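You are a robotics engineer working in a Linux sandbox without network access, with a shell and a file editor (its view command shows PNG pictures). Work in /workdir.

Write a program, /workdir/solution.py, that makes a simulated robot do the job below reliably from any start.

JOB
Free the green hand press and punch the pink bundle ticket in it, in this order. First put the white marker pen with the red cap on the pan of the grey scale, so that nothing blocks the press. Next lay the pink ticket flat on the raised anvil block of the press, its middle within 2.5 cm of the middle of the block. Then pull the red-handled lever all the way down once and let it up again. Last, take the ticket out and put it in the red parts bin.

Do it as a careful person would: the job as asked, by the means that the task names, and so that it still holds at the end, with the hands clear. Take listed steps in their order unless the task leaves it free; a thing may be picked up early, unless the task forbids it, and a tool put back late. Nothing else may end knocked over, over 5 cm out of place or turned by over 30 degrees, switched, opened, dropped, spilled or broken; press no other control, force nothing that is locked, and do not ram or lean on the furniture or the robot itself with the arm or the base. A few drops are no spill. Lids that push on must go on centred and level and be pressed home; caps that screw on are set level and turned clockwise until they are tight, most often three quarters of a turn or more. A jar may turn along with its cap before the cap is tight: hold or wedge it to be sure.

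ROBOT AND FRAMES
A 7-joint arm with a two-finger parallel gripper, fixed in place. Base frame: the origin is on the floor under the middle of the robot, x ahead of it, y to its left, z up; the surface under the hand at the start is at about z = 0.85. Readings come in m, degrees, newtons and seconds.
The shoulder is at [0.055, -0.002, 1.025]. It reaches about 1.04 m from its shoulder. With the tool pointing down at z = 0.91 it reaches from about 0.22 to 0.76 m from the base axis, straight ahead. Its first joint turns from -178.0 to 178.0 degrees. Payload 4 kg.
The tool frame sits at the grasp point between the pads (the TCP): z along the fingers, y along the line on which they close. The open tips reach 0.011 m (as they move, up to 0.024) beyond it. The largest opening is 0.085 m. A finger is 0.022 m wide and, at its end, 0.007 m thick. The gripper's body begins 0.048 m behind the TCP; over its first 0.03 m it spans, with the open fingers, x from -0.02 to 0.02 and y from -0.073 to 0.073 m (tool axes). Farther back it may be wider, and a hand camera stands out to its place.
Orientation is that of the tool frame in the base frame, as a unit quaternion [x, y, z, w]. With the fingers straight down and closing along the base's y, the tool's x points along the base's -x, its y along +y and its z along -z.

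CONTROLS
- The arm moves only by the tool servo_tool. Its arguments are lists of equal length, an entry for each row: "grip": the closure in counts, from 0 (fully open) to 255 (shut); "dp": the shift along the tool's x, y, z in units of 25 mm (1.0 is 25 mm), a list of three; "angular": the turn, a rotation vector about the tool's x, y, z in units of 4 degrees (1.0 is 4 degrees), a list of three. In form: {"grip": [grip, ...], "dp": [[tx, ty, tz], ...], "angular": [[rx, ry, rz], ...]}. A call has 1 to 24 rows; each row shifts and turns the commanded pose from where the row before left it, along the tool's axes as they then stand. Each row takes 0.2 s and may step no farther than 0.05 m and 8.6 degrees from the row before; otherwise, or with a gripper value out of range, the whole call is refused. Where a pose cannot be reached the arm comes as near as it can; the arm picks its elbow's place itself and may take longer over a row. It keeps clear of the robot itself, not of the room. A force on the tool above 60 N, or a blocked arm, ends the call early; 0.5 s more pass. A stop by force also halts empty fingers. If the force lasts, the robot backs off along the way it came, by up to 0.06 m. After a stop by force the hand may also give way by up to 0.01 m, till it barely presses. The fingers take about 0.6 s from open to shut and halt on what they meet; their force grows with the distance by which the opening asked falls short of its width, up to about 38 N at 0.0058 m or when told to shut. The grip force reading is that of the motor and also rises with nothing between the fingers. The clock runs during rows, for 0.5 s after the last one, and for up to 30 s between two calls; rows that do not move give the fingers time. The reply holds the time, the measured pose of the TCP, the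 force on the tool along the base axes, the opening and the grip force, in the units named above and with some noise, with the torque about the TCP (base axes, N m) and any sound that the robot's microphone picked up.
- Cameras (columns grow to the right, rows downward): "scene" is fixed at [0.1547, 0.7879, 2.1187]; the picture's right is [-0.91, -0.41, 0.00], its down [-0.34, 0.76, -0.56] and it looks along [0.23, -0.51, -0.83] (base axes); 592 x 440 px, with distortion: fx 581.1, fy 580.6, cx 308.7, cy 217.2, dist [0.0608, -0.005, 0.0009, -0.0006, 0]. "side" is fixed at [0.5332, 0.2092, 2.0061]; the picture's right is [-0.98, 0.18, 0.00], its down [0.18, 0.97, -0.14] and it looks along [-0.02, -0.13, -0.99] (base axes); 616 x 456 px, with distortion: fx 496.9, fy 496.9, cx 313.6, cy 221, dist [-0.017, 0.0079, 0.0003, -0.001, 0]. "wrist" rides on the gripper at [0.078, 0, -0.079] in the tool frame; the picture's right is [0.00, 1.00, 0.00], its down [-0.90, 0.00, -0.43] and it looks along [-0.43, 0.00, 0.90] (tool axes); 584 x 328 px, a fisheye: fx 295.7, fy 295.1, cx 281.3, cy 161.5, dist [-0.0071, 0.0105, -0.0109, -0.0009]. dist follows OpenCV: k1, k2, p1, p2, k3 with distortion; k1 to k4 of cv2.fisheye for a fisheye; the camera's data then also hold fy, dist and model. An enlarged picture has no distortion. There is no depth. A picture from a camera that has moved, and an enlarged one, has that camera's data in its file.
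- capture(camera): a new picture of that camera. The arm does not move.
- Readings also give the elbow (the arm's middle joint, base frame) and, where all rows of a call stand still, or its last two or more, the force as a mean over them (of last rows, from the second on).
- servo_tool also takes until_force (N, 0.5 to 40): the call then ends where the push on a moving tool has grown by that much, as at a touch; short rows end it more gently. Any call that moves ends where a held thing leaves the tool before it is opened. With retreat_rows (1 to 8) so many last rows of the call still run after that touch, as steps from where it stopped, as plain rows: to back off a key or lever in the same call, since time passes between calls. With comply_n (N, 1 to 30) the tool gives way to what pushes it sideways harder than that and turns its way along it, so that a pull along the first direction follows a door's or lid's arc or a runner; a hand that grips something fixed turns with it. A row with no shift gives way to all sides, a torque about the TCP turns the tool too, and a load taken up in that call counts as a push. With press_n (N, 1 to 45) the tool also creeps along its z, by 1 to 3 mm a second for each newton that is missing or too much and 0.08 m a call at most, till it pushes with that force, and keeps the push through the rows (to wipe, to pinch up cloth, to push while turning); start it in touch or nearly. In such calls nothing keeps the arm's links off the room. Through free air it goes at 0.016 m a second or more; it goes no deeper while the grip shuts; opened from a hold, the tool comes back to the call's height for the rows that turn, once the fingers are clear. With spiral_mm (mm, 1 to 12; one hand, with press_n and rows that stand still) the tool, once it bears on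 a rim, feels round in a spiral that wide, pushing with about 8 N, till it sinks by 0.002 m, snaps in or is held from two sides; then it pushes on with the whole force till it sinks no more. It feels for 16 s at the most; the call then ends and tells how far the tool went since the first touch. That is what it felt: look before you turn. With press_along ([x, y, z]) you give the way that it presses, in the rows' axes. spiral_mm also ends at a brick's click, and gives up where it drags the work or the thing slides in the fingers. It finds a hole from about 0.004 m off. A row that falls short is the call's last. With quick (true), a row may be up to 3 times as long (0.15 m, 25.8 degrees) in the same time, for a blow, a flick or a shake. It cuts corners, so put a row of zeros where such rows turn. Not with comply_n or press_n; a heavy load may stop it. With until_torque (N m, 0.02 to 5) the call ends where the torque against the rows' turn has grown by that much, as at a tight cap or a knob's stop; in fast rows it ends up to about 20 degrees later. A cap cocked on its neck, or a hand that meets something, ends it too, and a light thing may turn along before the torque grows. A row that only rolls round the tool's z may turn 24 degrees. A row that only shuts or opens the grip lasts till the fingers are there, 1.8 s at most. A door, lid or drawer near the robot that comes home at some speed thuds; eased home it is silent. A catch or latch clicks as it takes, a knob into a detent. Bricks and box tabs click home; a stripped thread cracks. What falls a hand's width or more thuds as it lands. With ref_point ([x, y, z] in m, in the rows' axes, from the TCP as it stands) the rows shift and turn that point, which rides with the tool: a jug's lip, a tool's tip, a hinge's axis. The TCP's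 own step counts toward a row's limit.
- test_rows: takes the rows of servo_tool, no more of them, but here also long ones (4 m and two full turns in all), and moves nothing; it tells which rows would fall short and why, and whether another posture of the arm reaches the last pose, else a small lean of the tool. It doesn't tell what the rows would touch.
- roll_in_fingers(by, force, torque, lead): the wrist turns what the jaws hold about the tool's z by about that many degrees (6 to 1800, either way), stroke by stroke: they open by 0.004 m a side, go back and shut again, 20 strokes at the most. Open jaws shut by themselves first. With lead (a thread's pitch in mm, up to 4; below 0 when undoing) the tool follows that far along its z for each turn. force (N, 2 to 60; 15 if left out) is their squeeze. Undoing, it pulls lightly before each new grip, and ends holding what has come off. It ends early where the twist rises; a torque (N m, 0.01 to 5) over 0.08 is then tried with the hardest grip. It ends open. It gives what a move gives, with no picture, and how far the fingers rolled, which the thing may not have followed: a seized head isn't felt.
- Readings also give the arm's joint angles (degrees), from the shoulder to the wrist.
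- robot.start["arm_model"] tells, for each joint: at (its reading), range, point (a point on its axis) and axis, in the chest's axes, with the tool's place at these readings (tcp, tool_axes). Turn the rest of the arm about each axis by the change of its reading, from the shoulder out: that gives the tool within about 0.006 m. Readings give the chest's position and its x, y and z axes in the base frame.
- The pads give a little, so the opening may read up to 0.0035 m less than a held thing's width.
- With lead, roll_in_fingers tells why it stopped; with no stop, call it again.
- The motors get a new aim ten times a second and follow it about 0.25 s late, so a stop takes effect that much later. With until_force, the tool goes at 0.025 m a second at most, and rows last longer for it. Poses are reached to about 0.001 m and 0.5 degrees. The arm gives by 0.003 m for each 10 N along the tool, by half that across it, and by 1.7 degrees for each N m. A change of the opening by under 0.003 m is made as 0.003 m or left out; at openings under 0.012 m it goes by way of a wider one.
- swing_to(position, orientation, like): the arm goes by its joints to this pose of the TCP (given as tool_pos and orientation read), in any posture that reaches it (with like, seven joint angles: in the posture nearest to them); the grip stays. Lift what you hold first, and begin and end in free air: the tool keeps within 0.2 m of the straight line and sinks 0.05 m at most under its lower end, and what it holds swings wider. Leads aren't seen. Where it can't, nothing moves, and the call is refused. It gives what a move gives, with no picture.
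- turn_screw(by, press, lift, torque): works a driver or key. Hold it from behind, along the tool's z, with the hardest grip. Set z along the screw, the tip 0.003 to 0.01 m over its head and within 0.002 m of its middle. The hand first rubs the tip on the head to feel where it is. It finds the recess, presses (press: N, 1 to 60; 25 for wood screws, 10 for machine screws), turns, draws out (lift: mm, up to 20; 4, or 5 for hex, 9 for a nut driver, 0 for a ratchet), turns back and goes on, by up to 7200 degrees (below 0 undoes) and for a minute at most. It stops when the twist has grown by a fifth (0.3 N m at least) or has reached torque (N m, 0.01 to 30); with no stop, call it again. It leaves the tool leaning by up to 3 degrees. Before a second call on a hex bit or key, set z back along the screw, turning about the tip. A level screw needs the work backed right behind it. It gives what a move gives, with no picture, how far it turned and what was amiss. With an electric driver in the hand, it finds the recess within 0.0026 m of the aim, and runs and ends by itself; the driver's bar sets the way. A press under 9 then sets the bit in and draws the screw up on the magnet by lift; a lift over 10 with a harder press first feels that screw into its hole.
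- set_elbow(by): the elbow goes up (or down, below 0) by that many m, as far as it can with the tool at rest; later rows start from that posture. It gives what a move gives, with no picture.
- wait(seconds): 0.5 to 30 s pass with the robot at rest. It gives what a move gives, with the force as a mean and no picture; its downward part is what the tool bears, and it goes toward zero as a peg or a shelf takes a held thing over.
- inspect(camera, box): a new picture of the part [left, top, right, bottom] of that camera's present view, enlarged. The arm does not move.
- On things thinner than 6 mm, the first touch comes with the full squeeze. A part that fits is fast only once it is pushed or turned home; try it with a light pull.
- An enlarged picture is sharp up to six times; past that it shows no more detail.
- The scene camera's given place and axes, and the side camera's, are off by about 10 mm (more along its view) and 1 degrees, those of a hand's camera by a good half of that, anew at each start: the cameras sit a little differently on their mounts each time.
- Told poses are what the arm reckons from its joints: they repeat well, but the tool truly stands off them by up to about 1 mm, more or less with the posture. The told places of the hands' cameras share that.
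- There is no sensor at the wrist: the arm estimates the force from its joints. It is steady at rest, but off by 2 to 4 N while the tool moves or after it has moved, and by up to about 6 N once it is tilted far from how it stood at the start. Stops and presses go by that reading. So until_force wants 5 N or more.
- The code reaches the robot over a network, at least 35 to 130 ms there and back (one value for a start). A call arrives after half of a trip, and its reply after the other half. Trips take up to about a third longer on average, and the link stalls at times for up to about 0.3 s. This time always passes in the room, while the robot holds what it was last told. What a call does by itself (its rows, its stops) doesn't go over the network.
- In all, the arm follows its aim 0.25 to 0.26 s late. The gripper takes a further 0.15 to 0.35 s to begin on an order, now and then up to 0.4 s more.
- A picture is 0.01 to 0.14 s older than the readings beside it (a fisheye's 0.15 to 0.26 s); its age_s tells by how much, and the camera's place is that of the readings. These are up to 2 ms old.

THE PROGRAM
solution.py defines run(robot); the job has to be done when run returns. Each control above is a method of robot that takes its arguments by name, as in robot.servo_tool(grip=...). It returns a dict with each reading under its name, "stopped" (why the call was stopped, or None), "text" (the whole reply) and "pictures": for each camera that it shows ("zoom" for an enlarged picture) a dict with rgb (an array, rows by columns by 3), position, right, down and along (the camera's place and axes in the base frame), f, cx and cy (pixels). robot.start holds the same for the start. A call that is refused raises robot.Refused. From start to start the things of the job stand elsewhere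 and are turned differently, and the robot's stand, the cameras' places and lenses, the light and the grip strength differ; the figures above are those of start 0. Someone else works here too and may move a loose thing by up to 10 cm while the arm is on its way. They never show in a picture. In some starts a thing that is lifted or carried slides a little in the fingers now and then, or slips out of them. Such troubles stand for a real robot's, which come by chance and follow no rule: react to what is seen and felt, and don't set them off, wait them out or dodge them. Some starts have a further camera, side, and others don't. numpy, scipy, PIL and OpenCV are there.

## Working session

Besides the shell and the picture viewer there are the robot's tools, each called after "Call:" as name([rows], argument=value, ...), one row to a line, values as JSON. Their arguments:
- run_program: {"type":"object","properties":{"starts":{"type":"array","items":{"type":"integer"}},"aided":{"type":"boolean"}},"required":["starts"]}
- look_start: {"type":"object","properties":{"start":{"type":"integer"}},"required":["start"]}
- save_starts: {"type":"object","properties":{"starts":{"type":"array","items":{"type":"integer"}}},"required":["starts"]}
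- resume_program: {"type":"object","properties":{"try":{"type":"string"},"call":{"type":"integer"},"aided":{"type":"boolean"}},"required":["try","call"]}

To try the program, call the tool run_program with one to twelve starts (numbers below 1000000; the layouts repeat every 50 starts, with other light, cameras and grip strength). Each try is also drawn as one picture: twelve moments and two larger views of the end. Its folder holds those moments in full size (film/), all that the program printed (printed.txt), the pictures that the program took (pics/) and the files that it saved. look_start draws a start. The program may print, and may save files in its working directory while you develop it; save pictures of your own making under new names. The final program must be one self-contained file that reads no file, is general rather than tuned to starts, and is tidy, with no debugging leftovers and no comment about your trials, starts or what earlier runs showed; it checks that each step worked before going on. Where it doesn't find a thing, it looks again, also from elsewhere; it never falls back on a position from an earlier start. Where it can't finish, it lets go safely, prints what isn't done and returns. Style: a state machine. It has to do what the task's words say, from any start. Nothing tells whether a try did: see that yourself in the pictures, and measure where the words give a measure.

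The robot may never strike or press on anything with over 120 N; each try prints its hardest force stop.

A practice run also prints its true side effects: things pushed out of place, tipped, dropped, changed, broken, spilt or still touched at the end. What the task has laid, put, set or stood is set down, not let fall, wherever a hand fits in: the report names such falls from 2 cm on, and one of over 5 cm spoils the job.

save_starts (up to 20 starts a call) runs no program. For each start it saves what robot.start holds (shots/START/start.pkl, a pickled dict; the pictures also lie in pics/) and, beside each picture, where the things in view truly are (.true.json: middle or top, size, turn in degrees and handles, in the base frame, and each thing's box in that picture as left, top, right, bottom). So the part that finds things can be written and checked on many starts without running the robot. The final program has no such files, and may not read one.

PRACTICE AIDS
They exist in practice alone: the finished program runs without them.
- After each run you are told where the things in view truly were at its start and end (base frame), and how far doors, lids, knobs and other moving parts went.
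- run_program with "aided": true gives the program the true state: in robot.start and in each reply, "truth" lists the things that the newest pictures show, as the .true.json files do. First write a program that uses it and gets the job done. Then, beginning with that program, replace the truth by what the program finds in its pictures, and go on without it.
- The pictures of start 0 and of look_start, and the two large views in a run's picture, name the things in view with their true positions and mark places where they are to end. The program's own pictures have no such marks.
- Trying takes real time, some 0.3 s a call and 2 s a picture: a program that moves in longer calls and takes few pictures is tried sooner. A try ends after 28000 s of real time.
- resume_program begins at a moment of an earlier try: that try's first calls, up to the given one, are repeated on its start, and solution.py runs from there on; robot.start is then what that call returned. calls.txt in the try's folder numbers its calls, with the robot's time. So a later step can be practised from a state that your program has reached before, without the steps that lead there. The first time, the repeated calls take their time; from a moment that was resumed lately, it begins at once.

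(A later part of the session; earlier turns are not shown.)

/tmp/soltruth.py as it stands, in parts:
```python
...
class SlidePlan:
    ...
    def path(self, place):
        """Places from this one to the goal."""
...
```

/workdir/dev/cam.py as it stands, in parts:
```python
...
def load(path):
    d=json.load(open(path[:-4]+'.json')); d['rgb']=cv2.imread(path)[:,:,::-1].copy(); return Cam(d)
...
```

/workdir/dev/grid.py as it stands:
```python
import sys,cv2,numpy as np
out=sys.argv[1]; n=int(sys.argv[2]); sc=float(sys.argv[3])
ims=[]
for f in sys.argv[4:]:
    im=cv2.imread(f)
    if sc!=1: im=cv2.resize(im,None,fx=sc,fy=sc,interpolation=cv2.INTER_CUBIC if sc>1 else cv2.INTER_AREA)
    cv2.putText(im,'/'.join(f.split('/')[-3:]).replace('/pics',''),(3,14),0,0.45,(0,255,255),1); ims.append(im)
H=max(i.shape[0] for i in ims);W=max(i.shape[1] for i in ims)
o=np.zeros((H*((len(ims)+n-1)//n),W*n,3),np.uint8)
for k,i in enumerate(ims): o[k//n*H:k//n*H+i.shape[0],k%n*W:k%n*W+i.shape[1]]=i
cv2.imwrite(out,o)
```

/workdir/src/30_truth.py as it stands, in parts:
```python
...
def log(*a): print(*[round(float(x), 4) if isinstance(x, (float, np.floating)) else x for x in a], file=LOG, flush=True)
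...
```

```bash
cd /workdir && cat src/50_job.py
```

```text
# ---------------------------------------------------------------- the job

class State(Enum):
    SURVEY = auto()
    PICK_PEN = auto()
    PLACE_PEN = auto()
    CHECK_PEN = auto()
    FIND_TICKET = auto()
    SLIDE_TICKET = auto()
    PINCH_TICKET = auto()
    LAY_TICKET = auto()
    PULL_LEVER = auto()
    BIN_TICKET = auto()
    CHECK_END = auto()
    RECOVER = auto()
    GIVE_UP = auto()
    DONE = auto()


ROBOT_POLE = (-0.075, 0.145, 0.7), (-0.025, 0.195, 2.2)
LOW_CLUTTER, TALL_CLUTTER, SURVEYED = 0.06, 0.21, 0.47
UPRIGHT_REACH = 0.62
OVERHANG = 0.044
PINCH_INSET, PINCH_DEPTH = 0.009, 0.022
VISITS = 12


class Job:
    """The state machine: each state has a method of its name that returns the next state."""

    def __init__(self, robot):
        self.arm = Arm(robot)
        self.eyes = Eyes(robot, self.arm)
        self.press = self.bench = self.scale = self.bin = self.pen = self.ticket = None
        self.held = self.in_hand = None
        self.way_out = []
        self.pen_placed = self.punched = self.binned = False

    def run(self):
        state, visits = State.SURVEY, Counter()
        while state is not State.DONE:
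            visits[state] += 1
            if visits[state] > VISITS:
                state = State.GIVE_UP
            log('STATE', state.name)
            try:
                state = getattr(self, state.name.lower())()
            except (Trouble, self.arm.robot.Refused) as trouble:
                print(f"{state.name}: {trouble}"); log('TROUBLE', trouble)
                state = State.DONE if state is State.GIVE_UP else State.RECOVER

    # ------------------------------------------------------------ helpers

    def room(self, clutter=LOW_CLUTTER, lever=True, into_bin=False):
        """What to keep off. The bench beyond the surveyed part is taken to hold tall things."""
        front, left, back = inv(self.press)[0, 3] + 0.2, 1.0, 0.26
        if self.bench:
            front, left = self.bench.front, self.bench.left
        blocks = [PRESS_BASE, PRESS_ANVIL, PRESS_CHEEKS, ((front, -2, -1), (2, left, 0)),
                  ((front, -2, -1), (2, -0.05, clutter))]
        if not into_bin:
            blocks.append(((front, -2, 0), (2, -SURVEYED, TALL_CLUTTER)))
        placed = [(np.eye(4), ROBOT_POLE)]
        if lever:
            placed.append((self.press @ lever_pose(0), ((0, -0.014, -0.014),
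                                                        (LEVER_LENGTH, 0.014, 0.014))))
        if self.bin is not None:
            corners = [(x, y, 0) for x, y in BIN_HALF * [(1, 1), (1, -1), (-1, 1), (-1, -1)]]
            back = max(back, carry(inv(self.press) @ self.bin, corners)[:, 0].max())
            placed += [(self.bin, block) for block in bin_blocks(into_bin)]
        blocks.append(((back, -2, 0), (2, 2, 2)))
        return Room(placed + [(self.press, block) for block in blocks])

    def place_of(self, pose):
        local = inv(self.press) @ pose
        return np.array([local[0, 3], local[1, 3], wrap(yaw_of(local))])

    def pose_at(self, place, height=0.0):
        return self.press @ level(*place, height)

    def begin(self, routines, room, balls, preferences=0.0, enough=0.02):
        """Picks one of the hand paths and travels to where it begins; gives its index."""
        index, joints = self.arm.choose(routines, room, balls, preferences, enough)
        first, now = routines[index][0], self.arm.pose
        way = np.array(subdivide([now, first], 0.02, 7))
        free = room.hand_clearance(way, self.arm.balls())
        if len(way) < 10 and np.abs(joints - self.arm.joints).max() < 25 and free.min() > min(0.03, *free[[0, -1]]) - 0.002:
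            self.arm.move(first)
        else:
            self.arm.travel(joints, self.room())
        return index

    def look_at(self, target, distance=0.3, leans=(0, 15, 30), sides=range(0, 360, 60),
                headings=range(0, 360, 45)):
        """Brings the hand's camera over a point and takes a picture.

        Its view leans toward one of `sides`, and the hand lies toward one of `headings` from it;
        both are bearings in the press frame.
        """
        poses, preferences = [], []
        for lean, side, heading in product(leans, sides, headings):
            if lean or side == sides[0]:
                along = (self.press @ turn(Z, side) @ turn(Y, lean))[:3, :3] @ -Z
                down = (self.press @ turn(Z, heading))[:3, 0]
                camera = frame(target - distance * along, along, np.cross(down, along))
                poses.append([camera @ inv(self.eyes.mount)])
                preferences.append(-abs(lean - leans[0]) / 60 - gap(poses[-1][0], self.arm.pose)[1] / 300)
        self.begin(poses, self.room(), self.arm.balls(), np.array(preferences), enough=0.05)
        return self.eyes.wrist()

    def close_on(self, name, in_hand, balls, widths, rows=2):
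        """Shuts the fingers and makes sure that they hold something of the expected width."""
        self.arm.grip(0.0, rows)
        if not widths[0] < self.arm.width < widths[1]:
            raise Trouble(f"the fingers did not get the {name}")
        self.held, self.in_hand = name, in_hand
        self.arm.load = np.column_stack([carry(in_hand, balls[:, :3]), balls[:, 3]])

    def check_hold(self):
        if self.arm.load is None or self.arm.width < 0.0008:
            self.arm.load = None
            raise Dropped(f"the {self.held} is no longer in the fingers")

    def let_go(self, opening, rows):
        self.held = self.arm.load = None
        self.arm.opening = max(self.arm.width - 0.003, 0)
        self.arm.grip(opening, rows)

    def back_out(self):
        """Leaves a tight place the way that was noted on going in."""
        while self.way_out:
            self.arm.move(self.way_out.pop(0), step=0.02, slack=0.02)

    # ------------------------------------------------------------ states

    def survey(self):
        self.arm.grip(FULL_OPENING)
        self.press = self.eyes.rough_press()
        self.bin = self.eyes.rough_bin()
        views = []
        for target, side, heading in (((-0.08, 0.03), 165, 0), ((-0.05, -0.10), 255, 90),
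                                      ((-0.14, -0.12), 210, 170)):
            views.append(self.look_at(carry(self.press, (*target, 0)), 0.34, (25, 35),
                                      (side, side - 15, side + 15), (heading, heading - 20, heading + 20)))
        self.press = self.eyes.calibrate(views, self.press)
        self.bench = self.eyes.bench(views, self.press)
        self.pen = self.eyes.pen(views)
        return State.PICK_PEN

    def pick_pen(self):
        wedged = self.pen[2, 3] > BENCH_Z + ANVIL_TOP
        pen, opening = self.pen, 0.045
        if wedged and pen[:3, 0] @ self.press[:3, 0] > 0:
            pen = pen @ turn(Z, 180)
        grasps, routines, preferences = [], [], []
        for roll, pitch, flip in product(range(-40, 41, 10), (0, 10, 20, 30), (0, 180)):
            rolled = turn(X, roll)
            grasp = shift(0.04 * wedged, 0, 0) @ turn(Y, pitch) @ shift(0.015 * Z) @ turn(X, 180) @ turn(Z, flip)
            tool = pen @ rolled @ grasp
            drawn = shift(0.09 * wedged * pen[:3, 0]) @ tool
            grasps.append((rolled @ grasp, inv(grasp)))
            routines.append([tool @ shift(-0.08 * Z), tool, drawn, shift(0.07 * Z) @ drawn])
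            preferences.append(-abs(roll) / 100 - pitch / 40)
        self.arm.grip(opening)
        index = self.begin(routines, self.room(0), hand_balls(opening), np.array(preferences), 0.008)
        hover, tool, drawn, lifted = routines[index]
        seen = self.eyes.pen([self.eyes.wrist()], pen)
        if np.linalg.norm(carry(seen, PEN_ENDS) - carry(pen, PEN_ENDS), axis=1).max() > 0.006:
            self.pen = seen
            return State.PICK_PEN
        self.way_out = [hover]
        self.arm.move(tool, step=0.015)
        self.close_on("pen", grasps[index][1], PEN_BALLS, (0.012, 0.022))
        self.way_out = [drawn, lifted]
        self.back_out()
        self.eyes.debug('pen lifted')
        self.check_hold()
        return State.PLACE_PEN

    def place_pen(self):
        self.scale = self.eyes.rough_scale()
        self.scale = self.eyes.scale(self.look_at(carry(self.scale, PAN_MIDDLE), 0.32), self.scale)
        self.check_hold()
        rests = [shift(PAN_MIDDLE + PEN_RADIUS * Z) @ turn(Z, yaw) @ inv(self.in_hand)
                 for yaw in (45, 135, 225, 315)]
        routines = [[shift(0.09 * Z) @ self.scale @ rest, shift(0.02 * Z) @ self.scale @ rest] for rest in rests]
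        rest = rests[self.begin(routines, self.room(0), self.arm.balls())]
        self.check_hold()
        self.scale = self.eyes.scale(self.eyes.wrist(), self.scale)
        tool = self.scale @ rest
        self.way_out = [shift(0.09 * Z) @ tool]
        self.arm.move(shift(0.015 * Z) @ tool, step=0.02)
        if not self.arm.touch(shift(-0.012 * Z) @ tool):
            raise Trouble("the pen did not meet the pan")
        self.check_hold()
        log('pen down at', self.arm.pose[2, 3] - tool[2, 3])
        self.let_go(0.036, 5)
        self.back_out()
        self.pen = self.scale @ rest @ self.in_hand
        return State.CHECK_PEN

    def check_pen(self):
        self.pen = self.eyes.pen([self.eyes.wrist()], self.pen)
        self.pen_placed = np.abs(carry(inv(self.scale), self.pen[:3, 3]) - PAN_MIDDLE).max() < 0.04
        return State.FIND_TICKET if self.pen_placed else State.PICK_PEN

    def find_ticket(self):
        self.arm.grip(FULL_OPENING)
        if self.ticket is None:
            self.ticket = self.eyes.rough_ticket()
        self.ticket = self.eyes.ticket(self.look_at(self.ticket[:3, 3], 0.25, (30, 40, 20), (150, 180, 210), (-30, 0, 30)), self.ticket)
        local = inv(self.press) @ self.ticket
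        if local[2, 3] < 0.01:
            return State.SLIDE_TICKET
        off_middle = np.linalg.norm(local[:2, 3] - ANVIL_MIDDLE)
        log('on anvil', off_middle)
        return State.PULL_LEVER if off_middle < 0.021 and not self.punched else State.PINCH_TICKET

    def slide_ticket(self):
        """Drags the ticket with the fingertips till one end overhangs the bench's left edge."""
        goal = (PRESS_BASE[0][0] - 0.08, self.bench.left + OVERHANG - TICKET_HALF[1], 0.0)
        place = self.place_of(self.ticket)
        plan = SlidePlan(self.bench, place, goal, carry(inv(self.press), self.arm.shoulder))
        path = plan.path(place)
        routines = [[self.over(self.pose_at(p, 0.05), flip) for p in (*path[::6], path[-1])]
                    for flip in (180, 0)]
        flip = (180, 0)[self.begin(routines, self.room(0), hand_balls(0.05), np.array([1.0, 0]))]
        for _ in range(30):
            self.ticket = self.eyes.ticket(self.eyes.wrist(), self.ticket)
            seen = self.place_of(self.ticket)
            seen[2] = place[2] + wrap(seen[2] - place[2])
            log('slide seen', seen * (1000, 1000, 1), 'expected', place * (1000, 1000, 1))
            if np.hypot(*(seen - place)[:2]) > 0.06 or not plan.covers(seen):
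                return State.SLIDE_TICKET
            if abs(seen[0] - goal[0]) < 0.015 and abs(seen[1] - goal[1]) < 0.004 and -7 < wrap(seen[2]) < 4:
                return State.PINCH_TICKET
            place = plan.next_stop(seen)
            self.drag(seen, place, flip)
            self.ticket = self.pose_at(place, TICKET_THICKNESS)
        raise Trouble("the ticket does not slide to the edge")

    def over(self, spot, flip, opening=0.0):
        """Tool pose with the fingertips on a level spot; shut fingers lean in to reach far."""
        outward = (spot[:3, 3] - self.arm.shoulder) * (1, 1, 0)
        lean = np.clip(190 * (np.linalg.norm(outward) - UPRIGHT_REACH), 0, 30) * (opening == 0)
        tool = spot @ turn(X, 180) @ turn(Z, flip)
        tool[:3, :3] = turn(np.cross(unit(outward), Z), lean)[:3, :3] @ tool[:3, :3]
        return tool @ shift(-fingertip(opening) * Z)

    def drag(self, start, stop, flip):
        """One drag: by shut fingers, or by wide open ones if the ticket has to turn.

        The ticket lags behind the fingertips, so they begin behind its middle and go a little farther.
        """
        change = (inv(self.pose_at(start)) @ self.pose_at(stop))[:2, 3]
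        spin = stop[2] - start[2]
        opening = 0.08 if abs(spin) > 3.5 else 0.0
        seat = np.clip(-0.25 * change, *np.outer((-1, 1), TICKET_HALF - (0.018, opening / 2 + 0.014)))
        if not opening and self.bench.inside(stop) < 0.04:
            seat[1] = min(seat[1], -0.015 * np.cos(np.radians(stop[2])))
        lead = np.clip((0.1, 0.1, 0.3) * np.array([*change, spin]), (-0.003, -0.003, -8), (0.003, 0.003, 8))
        seat = shift(*seat, TICKET_THICKNESS)
        down = self.over(self.pose_at(start) @ seat, flip, opening)
        end = self.over(self.pose_at(stop) @ level(*lead, 0) @ seat, flip, opening)
        self.arm.opening = opening
        self.arm.move(shift(0.04 * Z) @ down)
        self.arm.move(shift(0.009 * Z) @ down, step=0.012)
        self.way_out = [shift(0.06 * Z) @ down]
        if not self.arm.touch(shift(-0.008 * Z) @ down):
            raise Trouble("the fingertips did not meet the ticket")
        log('touch', (self.arm.pose[2, 3] - down[2, 3]) * 1000, 'to', stop * (1000, 1000, 1))
        end[2, 3] += self.arm.aim[2, 3] - down[2, 3]
        self.arm.follow([end], step=0.005 if opening else 0.008, degrees=3, settle=3,
                        press_n=8, press_along=(-down[2, :3]).tolist())
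        self.arm.aim = self.arm.pose
        self.way_out = []
        self.arm.move(shift(0.03 * Z) @ self.arm.pose, slack=0.02)
        self.arm.move(self.over(self.pose_at(stop, 0.05), flip), slack=0.02)

    def pinch(self, ticket, end, tilt):
        """Tool pose and opening at which one finger lies under an overhanging end of the ticket.

        The hand comes from the ticket's near side, tilted down; shutting it tips the ticket
        up about its far edge.
        """
        reach = 2 * TICKET_HALF[0] - PINCH_DEPTH + fingertip(0)
        tipped = ticket @ shift(TICKET_HALF[0], 0, 0) @ turn(Y, tilt) @ shift(-TICKET_HALF[0], 0, 0)
        in_hand = inv(frame((TICKET_HALF[0] - reach, end * (TICKET_HALF[1] - PINCH_INSET), 0), X, -end * Y))
        opening = 2 * (2 * TICKET_HALF[0] * np.tan(np.radians(tilt)) + 0.005)
        return tipped @ inv(in_hand), opening, in_hand

    def pinch_ticket(self):
        place = self.place_of(self.ticket)
        on_bench = self.ticket[2, 3] < BENCH_Z + 0.01
        ticket = self.pose_at(place, (0 if on_bench else ANVIL_TOP) + TICKET_THICKNESS / 2)
        end = 1 if on_bench or place[1] > -0.005 else -1
        tool, opening, in_hand = self.pinch(ticket, end, 15)
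        back, outward = -ticket[:3, 0], end * ticket[:3, 1]
        near = shift(0.04 * back + 0.005 * outward) @ tool
        hover = shift(0.03 * back + 0.01 * outward + 0.08 * Z) @ near
        self.arm.grip(opening)
        self.begin([[hover, near, tool]], self.room(0), WRIST_BALLS)
        self.way_out = [hover]
        self.arm.move(near, step=0.02)
        self.way_out = [near, hover]
        self.arm.move(tool, step=0.008)
        log('pinch force', self.arm.force)
        self.close_on("ticket", in_hand, TICKET_BALLS, (0.0008, 0.005), rows=12)
        if on_bench:
            self.way_out = [shift(0.025 * Z) @ tool, shift(0.075 * Z - 0.07 * outward) @ tool]
        else:
            self.way_out = [shift(0.006 * Z) @ tool, shift(0.04 * back + 0.01 * Z) @ tool,
                            shift(0.14 * back + 0.04 * Z) @ tool]
        self.back_out()
        self.check_hold()
        return State.BIN_TICKET if self.punched else State.LAY_TICKET

    def lay_ticket(self):
        end = -np.sign(self.arm.pose[:3, 0] @ self.press[:3, 1])
        place = (PRESS_CHEEKS[0][0] - 0.006 - TICKET_HALF[0], 0.012 * end, 0)
        ticket = self.pose_at(place, ANVIL_TOP + TICKET_THICKNESS / 2)
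        tool, opening, _ = self.pinch(ticket, end, 15)
        back, outward = -ticket[:3, 0], end * ticket[:3, 1]
        ready = shift(0.11 * back + 0.02 * Z) @ tool
        self.begin([[ready, shift(0.007 * Z) @ tool]], self.room(0), WRIST_BALLS)
        self.eyes.debug('before lay')
        self.way_out = [ready]
        self.arm.move(shift(0.03 * back + 0.007 * Z) @ tool, step=0.02)
        self.arm.move(shift(0.007 * Z) @ tool, step=0.008)
        self.arm.move(shift(0.001 * Z) @ tool, step=0.003)
        self.check_hold()
        self.let_go(opening, 9)
        near = shift(0.045 * back + 0.008 * outward) @ tool
        self.way_out = [near, shift(0.04 * back + 0.08 * Z) @ near]
        self.back_out()
        self.ticket = ticket
        return State.FIND_TICKET

    def pull_lever(self):
        def hand(pulled, flip):
            return (self.press @ lever_pose(pulled) @ frame((LEVER_GRIP, -0.005, 0), Y, -X) @ turn(Z, flip))

        def pulled_now():
            x, _, z = carry(inv(self.press @ lever_pose(0)), self.arm.pose[:3, 3])
            return np.degrees(np.arctan2(z, x))

        self.arm.grip(0.07)
        routines = [[hand(0, flip) @ shift(-0.09 * Z)] + [hand(a, flip) for a in range(0, 56, 11)] for flip in (0, 180)]
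        flip = 180 * self.begin(routines, self.room(0, lever=False), hand_balls(0.03))
        hover = hand(0, flip) @ shift(-0.09 * Z)
        self.way_out = [hover]
        self.arm.move(hand(0, flip), step=0.02)
        self.arm.grip(0.0)
        if not 0.02 < self.arm.width < 0.034:
            raise Trouble("the fingers did not get the lever's handle")
        stopped = self.arm.follow([hand(a, flip) for a in np.arange(2.5, LEVER_TRAVEL, 2.5)])
        asked = LEVER_TRAVEL - 2.5
        while not stopped and asked < LEVER_TRAVEL + 10:
            before = pulled_now()
            asked += max(1.0, LEVER_TRAVEL - 1 - before)
            stopped = self.arm.follow([hand(asked, flip)], step=0.008)
            log('lever', asked, pulled_now(), self.arm.force, self.arm.reading['stopped'], 'thud' in self.arm.reading['text'])
            if before > LEVER_TRAVEL - 1.5 and pulled_now() - before < 0.4:
                break
        self.punched = pulled_now() > LEVER_TRAVEL - 3
        self.eyes.debug('lever down')
        self.arm.follow([hand(a, flip) for a in np.linspace(pulled_now(), 0, 22)])
        log('lever up', pulled_now(), self.arm.force)
        self.arm.grip(0.07)
        self.back_out()
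        return State.FIND_TICKET

    def bin_ticket(self):
        self.eyes.debug('before bin')
        self.bin = self.eyes.rough_bin()
        self.bin = self.eyes.bin(self.look_at(carry(self.bin, 0.06 * Z), 0.4), self.bin)
        self.check_hold()
        drops, preferences = [], []
        for yaw, lean, pitch, across, along in product((0, 180), (-20, -12, 12, 20), (0, 8, -8), (0.02, 0.035, 0.05), (-0.025, 0, 0.025)):
            edge = turn(Z, yaw) @ shift(along, np.sign(lean) * across, BIN_FLOOR + TICKET_HALF[1] * np.sin(np.radians(abs(pitch))))
            middle = edge @ turn(X, 180 + lean) @ turn(Y, pitch) @ shift(-TICKET_HALF[0] * Z)
            drops.append(middle @ shift(-self.in_hand[:3, 3]))
            preferences.append(abs(lean) / 60 - abs(pitch) / 16 - 8 * abs(along))
        routines = [[self.bin @ drop @ shift(-0.2 * Z), self.bin @ drop] for drop in drops]
        balls = np.vstack([hand_balls(0.028), self.arm.load])
        drop = drops[self.begin(routines, self.room(0, into_bin=True), balls, np.array(preferences), 0.015)]
        self.check_hold()
        self.bin = self.eyes.bin(self.eyes.wrist(), self.bin)
        tool = self.bin @ drop
        self.way_out = [tool @ shift(-0.2 * Z)]
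        self.arm.move(self.way_out[0])
        self.arm.move(tool @ shift(-0.02 * Z), step=0.025)
        if not self.arm.touch(tool @ shift(0.02 * Z)):
            raise Trouble("the ticket did not meet the bin's floor")
        log('bin touch', (inv(tool) @ self.arm.pose)[2, 3])
        self.let_go(0.028, 6)
        self.back_out()
        self.binned = True
        return State.CHECK_END

    def check_end(self):
        self.eyes.wrist()
        self.eyes.debug('end')
        return State.DONE

    def recover(self):
        self.eyes.debug('recover')
        if self.arm.load is None:
            self.held = None
            self.arm.grip(max(self.arm.width, 0.035))
        self.back_out()
        if self.bench is None:
            return State.SURVEY
        if self.held == "pen":
            return State.PLACE_PEN
        if self.held == "ticket":
            return State.BIN_TICKET if self.punched else State.LAY_TICKET
        if not self.pen_placed:
            self.pen = self.eyes.rough_pen()
            return State.PICK_PEN
        self.ticket = None
        return State.FIND_TICKET

    def give_up(self):
        print("not done")
        return State.DONE


def bin_blocks(hollow):
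    """The bin as one block, or as its walls within a ring of unknown things round it."""
    x, y = BIN_HALF
    if not hollow:
        return [((-x, -y, 0), (x, y, BIN_HEIGHT))]
    blocks = []
    for inset, outer, height in ((0.005, 0.03, BIN_HEIGHT), (-0.03, 0.25, TALL_CLUTTER)):
        a, b, c, d = x - inset, y - inset, x + outer, y + outer
        blocks += [((a, -d, 0), (c, d, height)), ((-c, -d, 0), (-a, d, height)),
                   ((-c, b, 0), (c, d, height)), ((-c, -d, 0), (c, -b, height))]
    return blocks


def run(robot):
    Job(robot).run()
```

```bash
cd /workdir && python3 dev/grid.py dev/m1.png 3 1 shots/{0,5,9,12,14,20,23,31,37}/pics/000_scene.png && cat shots/0/pics/000_scene.true.json | head -c 3500; cat shots/0/pics/000_wrist.json; ls runs/012_start1/pics; cat runs/012_start1/log.txt | cut -c1-220 | head -70
```

```text
{"time_s": 0.0, "things": [{"name": "marker pen", "centre": [0.573, 0.329, 0.907], "size": [0.135, 0.02, 0.018], "yaw": 1.0, "tilt": 13, "foot_top_z": [0.884, 0.931], "box": [208, 289, 257, 311]}, {"name": "bench scale pan", "top": [0.444, -0.03, 0.868], "size": [0.146, 0.14], "yaw": -90.0}, {"name": "bundle ticket", "centre": [0.318, 0.396, 0.851], "size": [0.127, 0.076, 0.002], "yaw": 90.0, "tilt": 0, "foot_top_z": [0.85, 0.852], "box": [292, 347, 347, 413]}, {"name": "snap press anvil", "top": [0.591, 0.33, 0.89], "size": [0.08, 0.036], "yaw": -90.0}, {"name": "snap press lever", "centre": [0.582, 0.33, 1.046], "handles": [[0.546, 0.33, 1.143]], "moves": "turns", "axis": [0.0, -1.0, 0.0], "pivot": [0.636, 0.33, 0.925], "now": -55.0, "shut_open": [-55.0, 0.0], "box": [197, 236, 238, 293]}, {"name": "packed bin", "centre": [0.663, -0.08, 0.912], "size": [0.15, 0.235, 0.125], "yaw": 90.0, "tilt": 0, "foot_top_z": [0.85, 0.975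], "handles": [[0.777, -0.08, 0.915]], "box": [220, 112, 325, 206]}, {"name": "bench scale tare button", "centre": [0.34, -0.085, 0.869], "handles": [[0.34, -0.085, 0.871]], "moves": "slides", "axis": [0.0, 0.0, -1.0], "now": -0.0, "shut_open": [0.0, 0.002], "box": [383, 205, 390, 211]}, {"name": "bench scale", "centre": [0.426, -0.03, 0.859], "size": [0.17, 0.22, 0.018], "yaw": -90.0, "tilt": 0, "foot_top_z": [0.85, 0.868], "box": [299, 178, 397, 252]}, {"name": "leather tab", "centre": [0.426, 0.17, 0.852], "size": [0.07, 0.03, 0.003], "yaw": -90.0, "tilt": 0, "foot_top_z": [0.85, 0.853], "box": [306, 265, 327, 291]}, {"name": "zero key", "centre": [0.612, 0.106, 0.897], "handles": [[0.612, 0.106, 0.902]], "moves": "slides", "axis": [0.0, 0.0, -1.0], "now": -0.0, "shut_open": [0.0, 0.005], "box": [256, 218, 264, 226]}, {"name": "poly bag", "centre": [0.399, -0.29, 0.85], "corners": [[0.466, -0.24, 0.85], [0.326, -0.24, 0.85], [0.326, -0.34, 0.851], [0.466, -0.34, 0.85]], "top_z": 0.852, "own_corners": [[0.326, -0.24, 0.85], [0.326, -0.34, 0.851], [0.466, -0.34, 0.85], [0.466, -0.24, 0.85]], "lies_open": 1.0, "box": [378, 137, 420, 171]}, {"name": "count key", "centre": [0.612, 0.149, 0.897], "handles": [[0.612, 0.149, 0.902]], "moves": "slides", "axis": [0.0, 0.0, -1.0], "now": -0.0, "shut_open": [0.0, 0.005], "box": [246, 230, 258, 240]}, {"name": "tally counter", "centre": [0.606, 0.13, 0.871], "size": [0.09, 0.07, 0.042], "yaw": -90.0, "tilt": 0, "foot_top_z": [0.85, 0.892], "box": [238, 215, 278, 257]}, {"name": "sealer arm", "centre": [0.606, -0.336, 0.985], "handles": [[0.606, -0.248, 1.036]], "moves": "turns", "axis": [-1.0, 0.0, 0.0], "pivot": [0.606, -0.505, 0.935], "now": -16.0, "shut_open": [-16.0, 0.0], "box": [305, 56, 360, 109]}]}{"position": [0.2935, -0.0375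, 1.208], "right": [0.0004, 1.0, 0.0002], "down": [0.902, -0.0005, 0.4317], "along": [0.4317, -0.0, -0.902], "f": 295.7, "cx": 281.3, "cy": 161.5, "fy": 295.1, "dist": [-0.0071, 0.0105, -0.0109, -0.0009], "model": "fisheye", "age_s": 0.248}000_scene.json
000_scene.png
000_side.json
000_side.png
000_wrist.json
000_wrist.png
005_wrist.json
005_wrist.png
015_wrist.json
015_wrist.png
018_wrist.json
018_wrist.png
025_wrist.json
025_wrist.png
031_scene.json
031_scene.png
034_wrist.json
034_wrist.png
039_wrist.json
039_wrist.png
046_wrist.json
046_wrist.png
055_wrist.json
055_wrist.png
058_wrist.json
058_wrist.png
067_wrist.json
067_wrist.png
077_wrist.json
077_wrist.png
093_scene.json
093_scene.png
106_wrist.json
106_wrist.png
121_scene.json
121_scene.png
132_wrist.json
132_wrist.png
143_scene.json
143_scene.png
147_wrist.json
147_wrist.png
150_wrist.json
150_wrist.png
156_wrist.json
156_wrist.png
157_scene.json
157_scene.png
STATE SURVEY
  TRUE wrist t 5.9 w 0.0853 q [ 60  23   2  74   8  77 120] pen [-18  -1  57] 1/13 | ticket [-242  -72    1] 90/0 | bin [  72 -410   62] 90/0 | tab [-165 -160    2] -90/0 | scale [-165 -360    9] -90/0
  TRUE wrist t 22.9 w 0.0853 q [  29   24    4   71   -1   86 -115] pen [-18  -1  57] 1/13 | ticket [-242  -72    1] 90/0 | bin [  72 -410   62] 90/0 | tab [-165 -160    2] -90/0 | scale [-165 -360    9] -90/0
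  TRUE wrist t 27.2 w 0.0853 q [  75  -11   -2  127   44   59 -135] pen [-18  -1  57] 1/13 | ticket [-242  -72    1] 90/0 | bin [  72 -410   62] 90/0 | tab [-165 -160    2] -90/0 | scale [-165 -360    9] -90/0
STATE PICK_PEN
  TRUE wrist t 36.9 w 0.0454 q [ 31  14  -4 110 -23  27 -27] pen [-18  -1  57] 1/13 | ticket [-242  -72    1] 90/0 | bin [  72 -410   62] 90/0 | tab [-165 -160    2] -90/0 | scale [-165 -360    9] -90/0
  TRUE pen lifted t 43.4 w 0.0169 q [ 50   8   6 113 -14  28 -44] pen [-106   -4  148] 1/13 hand [35.   0.8 34. ] | ticket [-242  -72    1] 90/0 | bin [  72 -410   62] 90/0 | tab [-165 -160    2] -90/0 | scale [-165 -360
STATE PLACE_PEN
  TRUE wrist t 48.1 w 0.0169 q [  3 -20  -2 120   2  54  -6] pen [-136 -362  218] 0/29 hand [35.2  1.2 34.1] | ticket [-242  -72    1] 90/0 | bin [  72 -410   62] 90/0 | scale [-165 -360    9] -90/0 | tab [-165 -160    2
  TRUE wrist t 56.0 w 0.0169 q [  30    1  -11  128   38   55 -108] pen [-148 -360  118] -45/29 hand [34.4  1.1 34. ] | ticket [-242  -72    1] 90/0 | bin [  72 -410   62] 90/0 | scale [-165 -360    9] -90/0 | tab [-165 
pen down at 0.0045
STATE CHECK_PEN
  TRUE wrist t 64.2 w 0.0364 q [  30    1  -11  128   38   55 -109] pen [-150 -361   27] -45/18 | ticket [-242  -72    1] 90/0 | bin [  72 -410   62] 90/0 | scale [-165 -360    9] -90/0 | tab [-165 -160    2] -90/0
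STATE FIND_TICKET
  TRUE wrist t 80.0 w 0.0853 q [ 62  14   0 101   5  66  86] pen [-150 -361   27] -45/18 | ticket [-242  -72    1] 90/0 | bin [  72 -410   62] 90/0 | tab [-165 -160    2] -90/0 | scale [-165 -360    9] -90/0
STATE SLIDE_TICKET
  TRUE wrist t 86.1 w 0.0853 q [ 49  19  -4 108   1  53 127] pen [-150 -361   27] -45/18 | ticket [-242  -72    1] 90/0 | bin [  72 -410   62] 90/0 | tab [-165 -160    2] -90/0 | scale [-165 -360    9] -90/0
slide seen [-242.  -72.    0.] expected [-242.  -72.    0.]
touch 0.0197 to [-220.    55.5    0. ]
  TRUE wrist t 98.3 w 0.0 q [ 55  33  -6  84   4  63 118] pen [-150 -361   27] -45/18 | ticket [-219   56    1] 90/0 hand [-1.5  0.2 72.7] | bin [  72 -410   62] 90/0 | tab [-165 -160    2] -90/0 | scale [-165 -360    9]
slide seen [-219.   56.    0.] expected [-220.    55.5    0. ]
touch 0.3197 to [-175.   100.5    0. ]
  TRUE wrist t 107.7 w 0.0 q [ 54  41  -7  70   4  69 120] pen [-150 -361   27] -45/18 | ticket [-175   99    1] 89/0 hand [ 0.  -1.5 72.2] | bin [  72 -410   62] 90/0 | tab [-165 -160    2] -90/0
slide seen [-175.   99.   -1.] expected [-175.   100.5    0. ]
STATE PINCH_TICKET
pinch force [ 0.5  1.2 -2. ]
STATE LAY_TICKET
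  TRUE before lay t 128.3 w 0.0025 q [ 90  50   2 107  84  74 115] pen [-150 -361   27] -45/18 | ticket [-129   11   70] 89/15 hand [54.5  0.1 42.5] | bin [  72 -410   62] 90/0 | tab [-165 -160    2] -90/0 | scale [-165 
STATE FIND_TICKET
  TRUE wrist t 145.0 w 0.0853 q [ 53  40 -14  60  32  88 144] pen [-150 -361   27] -45/18 | ticket [-21  12  41] 90/0 | bin [  72 -410   62] 90/0 | tab [-165 -160    2] -90/0 | scale [-165 -360    9] -90/0
on anvil 0.013
STATE PULL_LEVER
lever 55.2287 53.984 [ 7.  -3.4  6.1] None True
lever 56.2287 54.8269 [ 8.5 -1.7  8.1] None False
lever 57.2287 54.8498 [10.  -1.9 18.1] None False
  TRUE lever down t 169.7 w 0.0274 q [  10   52   -3  135 -103   90   85] pen [-150 -361   27] -45/18 | ticket [-21  12  41] 90/0 | lever 0.0 | bin [  72 -410   62] 90/0 | tab [-165 -160    2] -90/0 | scale [-165 -360   
lever up -0.2089 [ 1.8 -2.4 -3.5]
STATE FIND_TICKET
  TRUE wrist t 188.8 w 0.0853 q [ 43  17  -3  96   4  43 100] pen [-150 -361   27] -45/18 | ticket [-21  12  41] 90/0 | bin [  72 -410   62] 90/0 | tab [-165 -160    2] -90/0 | scale [-165 -360    9] -90/0
on anvil 0.013
STATE PINCH_TICKET
pinch force [ 0.2 -0.3 -1.3]
STATE BIN_TICKET
  TRUE before bin t 206.8 w 0.0025 q [ 89  47  -4 106  83  80 117] pen [-150 -361   27] -45/18 | ticket [-157   12   90] 89/15 hand [54.8 -0.5 43.4] | bin [  72 -410   62] 90/0 | tab [-165 -160    2] -90/0 | scale [-165 
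  TRUE wrist t 216.9 w 0.0025 q [-6 10 -2 71 -2 73  5] pen [-150 -361   27] -45/18 | ticket [ 104 -410  340] -179/90 hand [55.  -0.2 43. ] | bin [  72 -410   62] 90/0 | scale [-165 -360    9] -90/0
  TRUE wrist t 219.6 w 0.0025 q [18 28  9 60 15 96 -9] pen [-150 -361   27] -45/18 | ticket [  72 -379  225] -179/110 hand [54.6 -0.1 43.7] | bin [  72 -410   62] 90/0 | scale [-165 -360    9] -90/0 | tab [-165 -160    2
bin touch -0.0042
STATE CHECK_END
  TRUE wrist t 229.2 w 0.0281 q [18 28  9 60 16 95 -9] 
  TRUE end t 229.2 w 0.0281 q [18 28  9 60 16 95 -9] 
```

View /workdir/dev/m1.png

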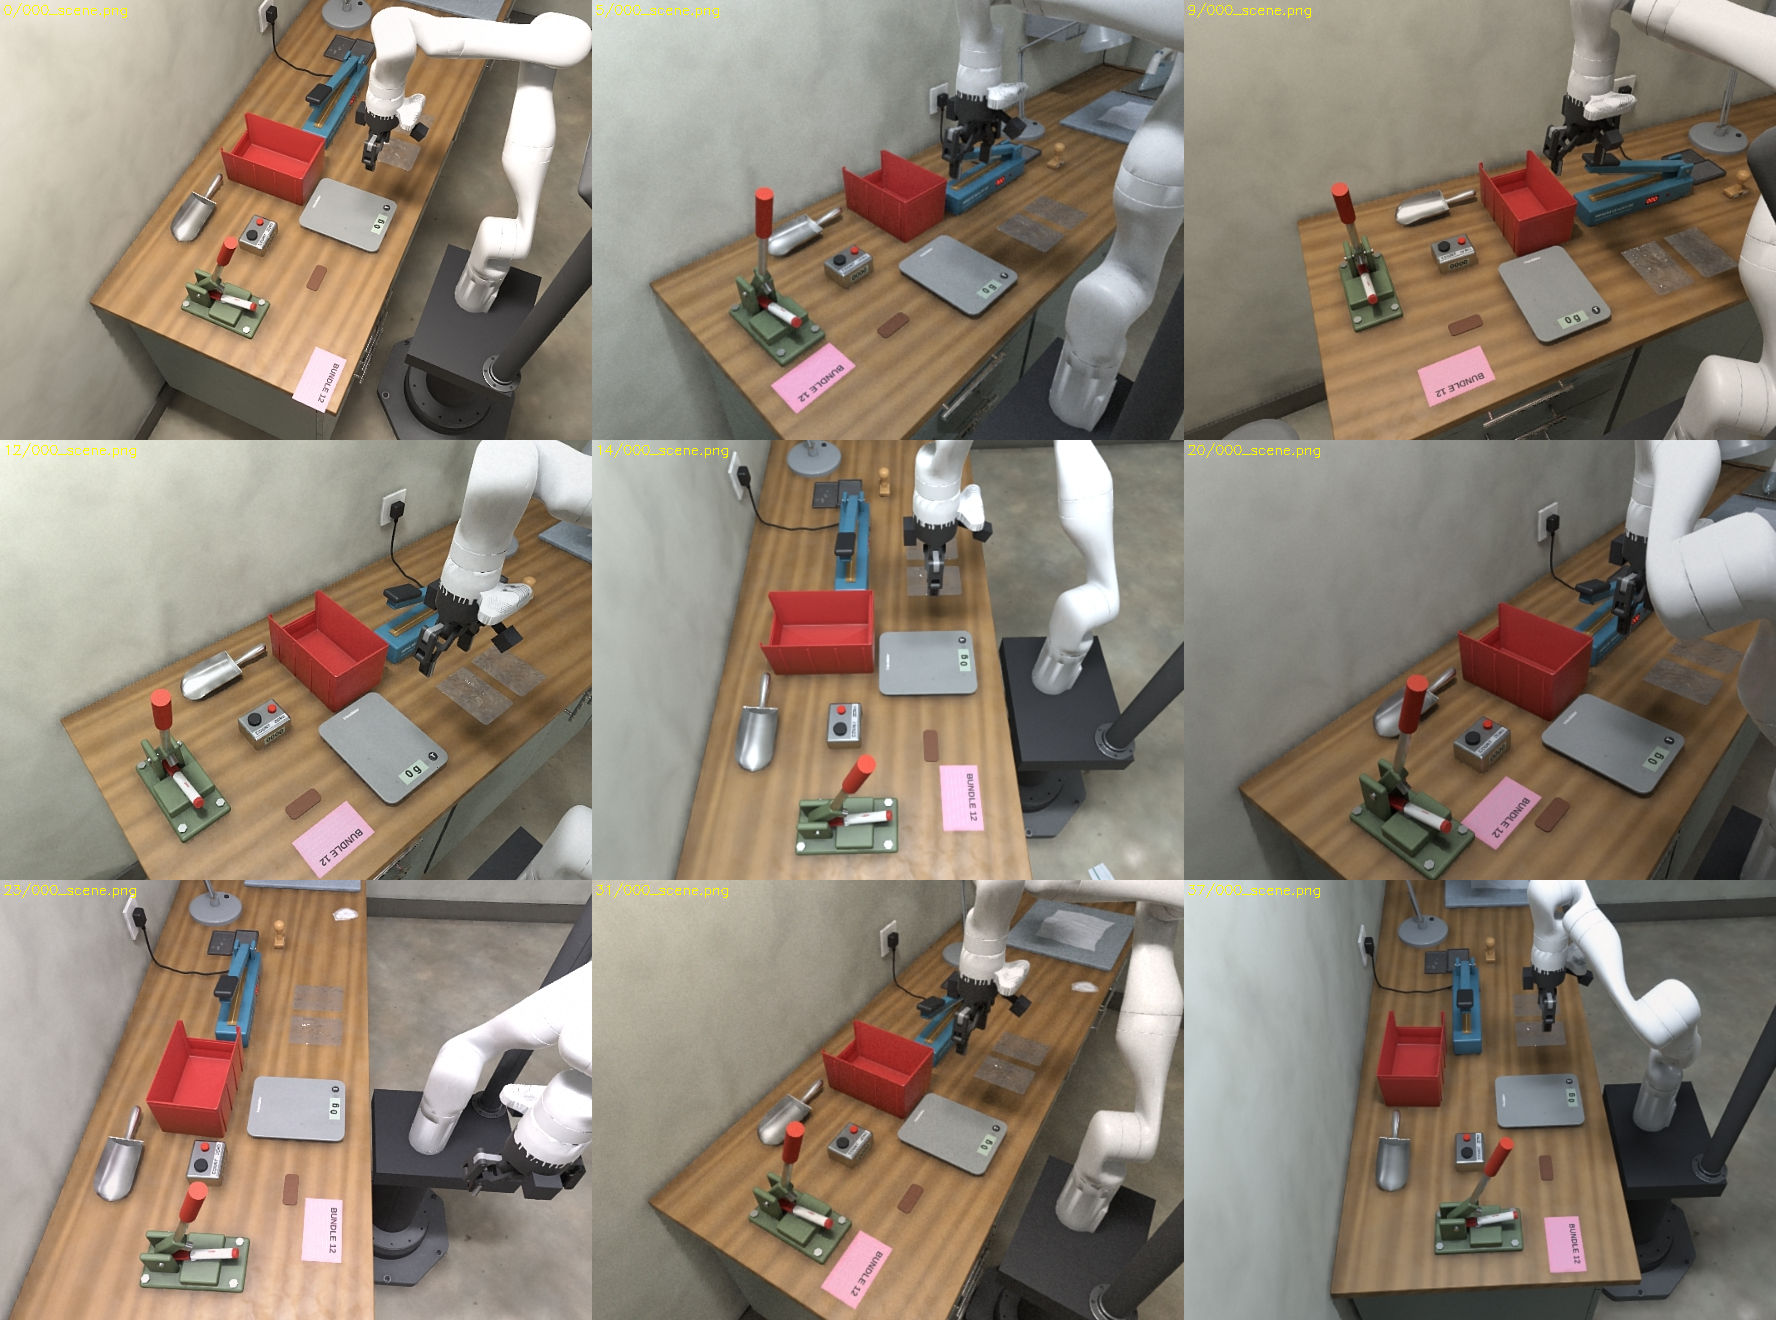

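```bash
cd /workdir && python3 dev/grid.py dev/m1.png 3 1 $(for s in 1 7 16 26; do ls runs/012_start$s/pics/*wrist.png | sed -n 2,4p; done)
```

```text
(no output)
```

View /workdir/dev/m1.png

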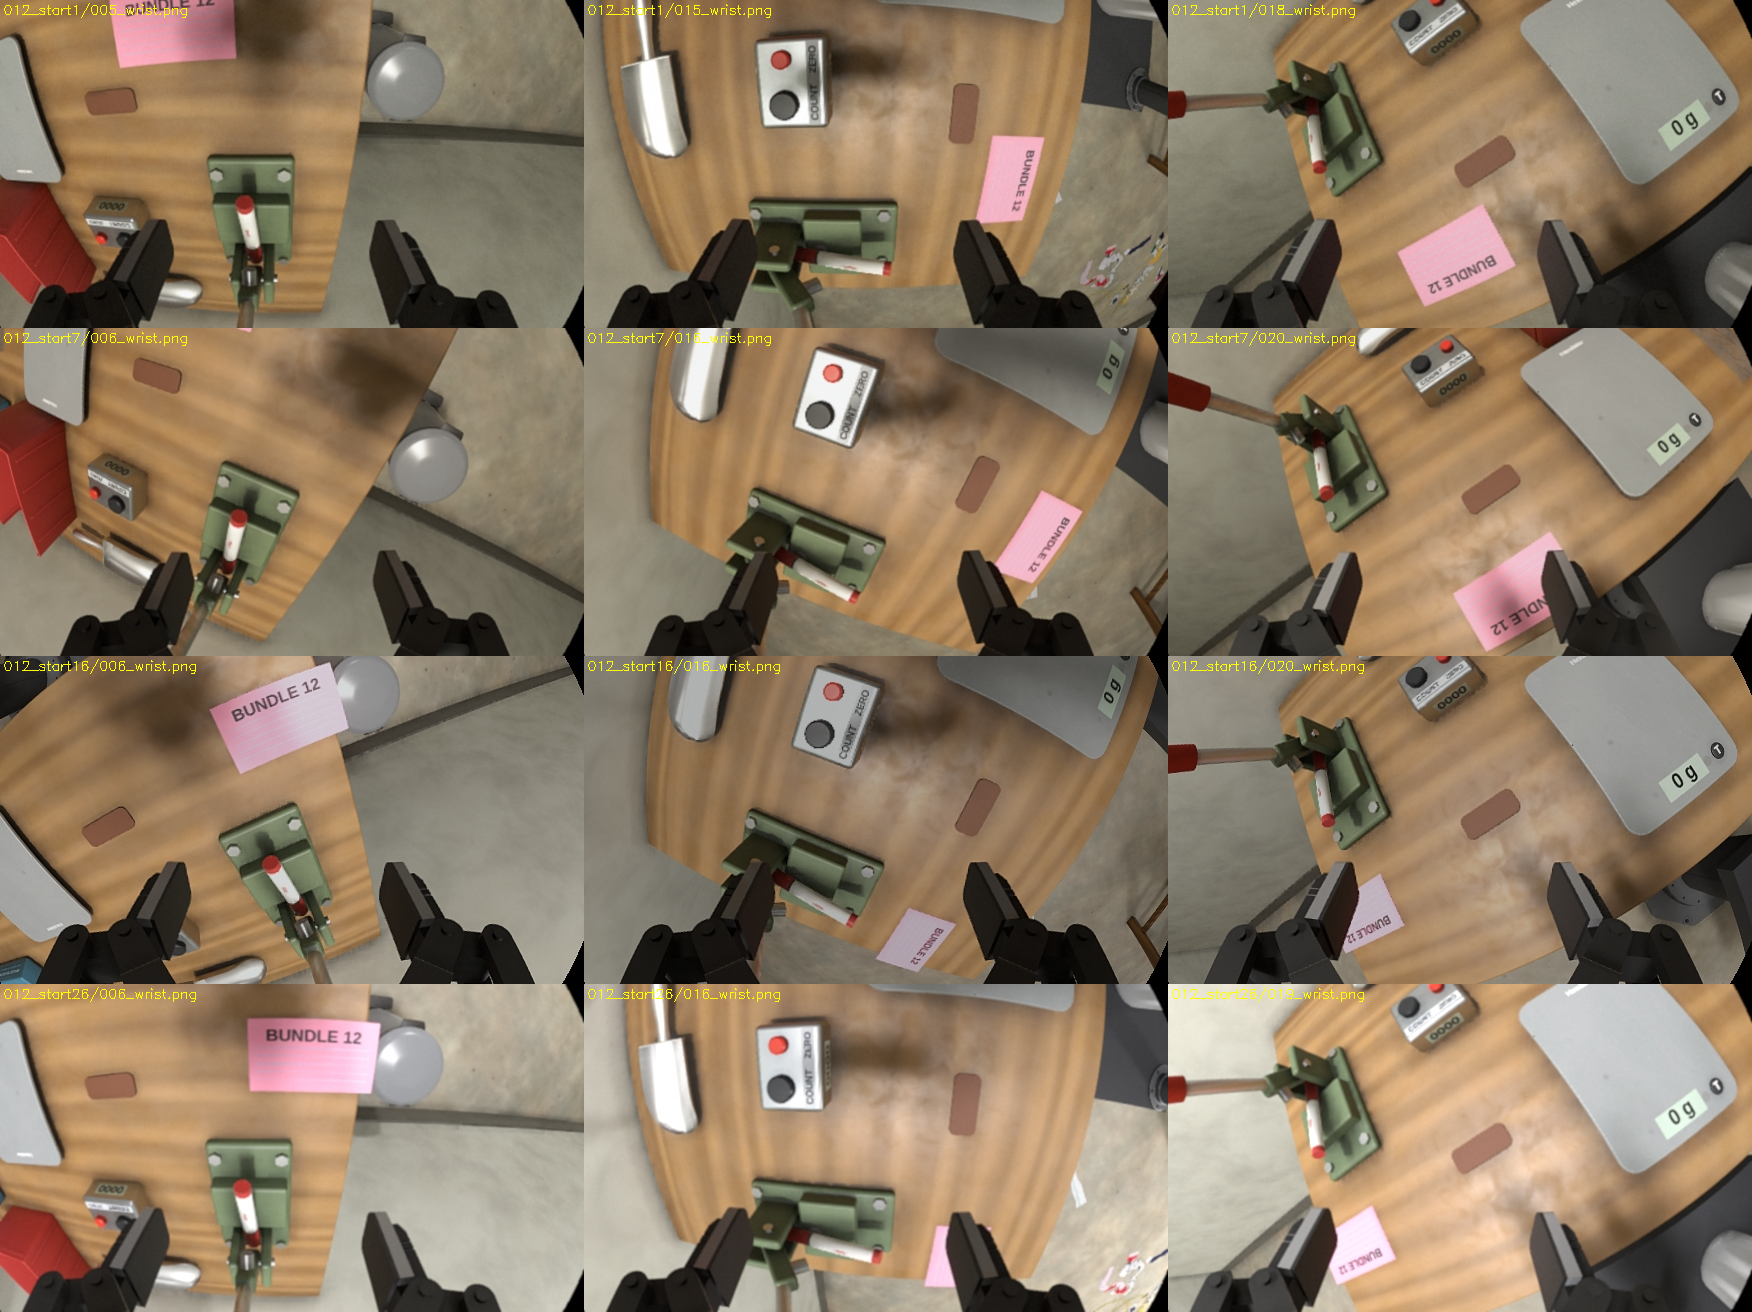

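```bash
cd /workdir && cat > dev/data.py <<'E'
import pickle, glob, numpy as np
def shots(folder):
    out=[]
    with open(folder+'/shots.pkl','rb') as f:
        while True:
            try: out.append(pickle.load(f))
            except EOFError: return out
def start(n): return pickle.load(open(f'/workdir/shots/{n}/start.pkl','rb'))
E
cat > /tmp/f1.py <<'E'
import sys; sys.path.insert(0,'dev')
from data import *; import cv2
rows=[]
for s,i in ((16,2),(26,2),(1,1),(7,5),(23,9),(11,13)):
    S=shots(f'runs/012_start{s}'); S=[k for k in S if 'wrist' in k['pictures']]
    rgb=S[i]['pictures']['wrist']['rgb']; L=np.log(cv2.GaussianBlur(rgb.astype(np.float32),(0,0),0.8)+8)
    a=L[...,0]-L[...,1]; b=L[...,2]-L[...,1]
    col=lambda x,lo,hi: cv2.applyColorMap(np.uint8(np.clip((x-lo)/(hi-lo),0,1)*255),cv2.COLORMAP_TURBO)
    rows.append(np.hstack([rgb[...,::-1],col(a+0.42*b,-0.3,0.4),col(b,-0.5,0.3)]))
cv2.imwrite('dev/m1.png',np.vstack(rows))
print(S[0].keys(), S[1].keys(), S[1]['pictures']['wrist'].keys())
print([k['why'] for k in S])
E
python3 /tmp/f1.py
```

```text
Traceback (most recent call last):
  File "/tmp/f1.py", line 5, in <module>
    S=shots(f'runs/012_start{s}'); S=[k for k in S if 'wrist' in k['pictures']]
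  File "/workdir/dev/data.py", line 4, in shots
    with open(folder+'/shots.pkl','rb') as f:
         ~~~~^^^^^^^^^^^^^^^^^^^^^^^^^^
FileNotFoundError: [Errno 2] No such file or directory: 'runs/012_start16/shots.pkl'
```

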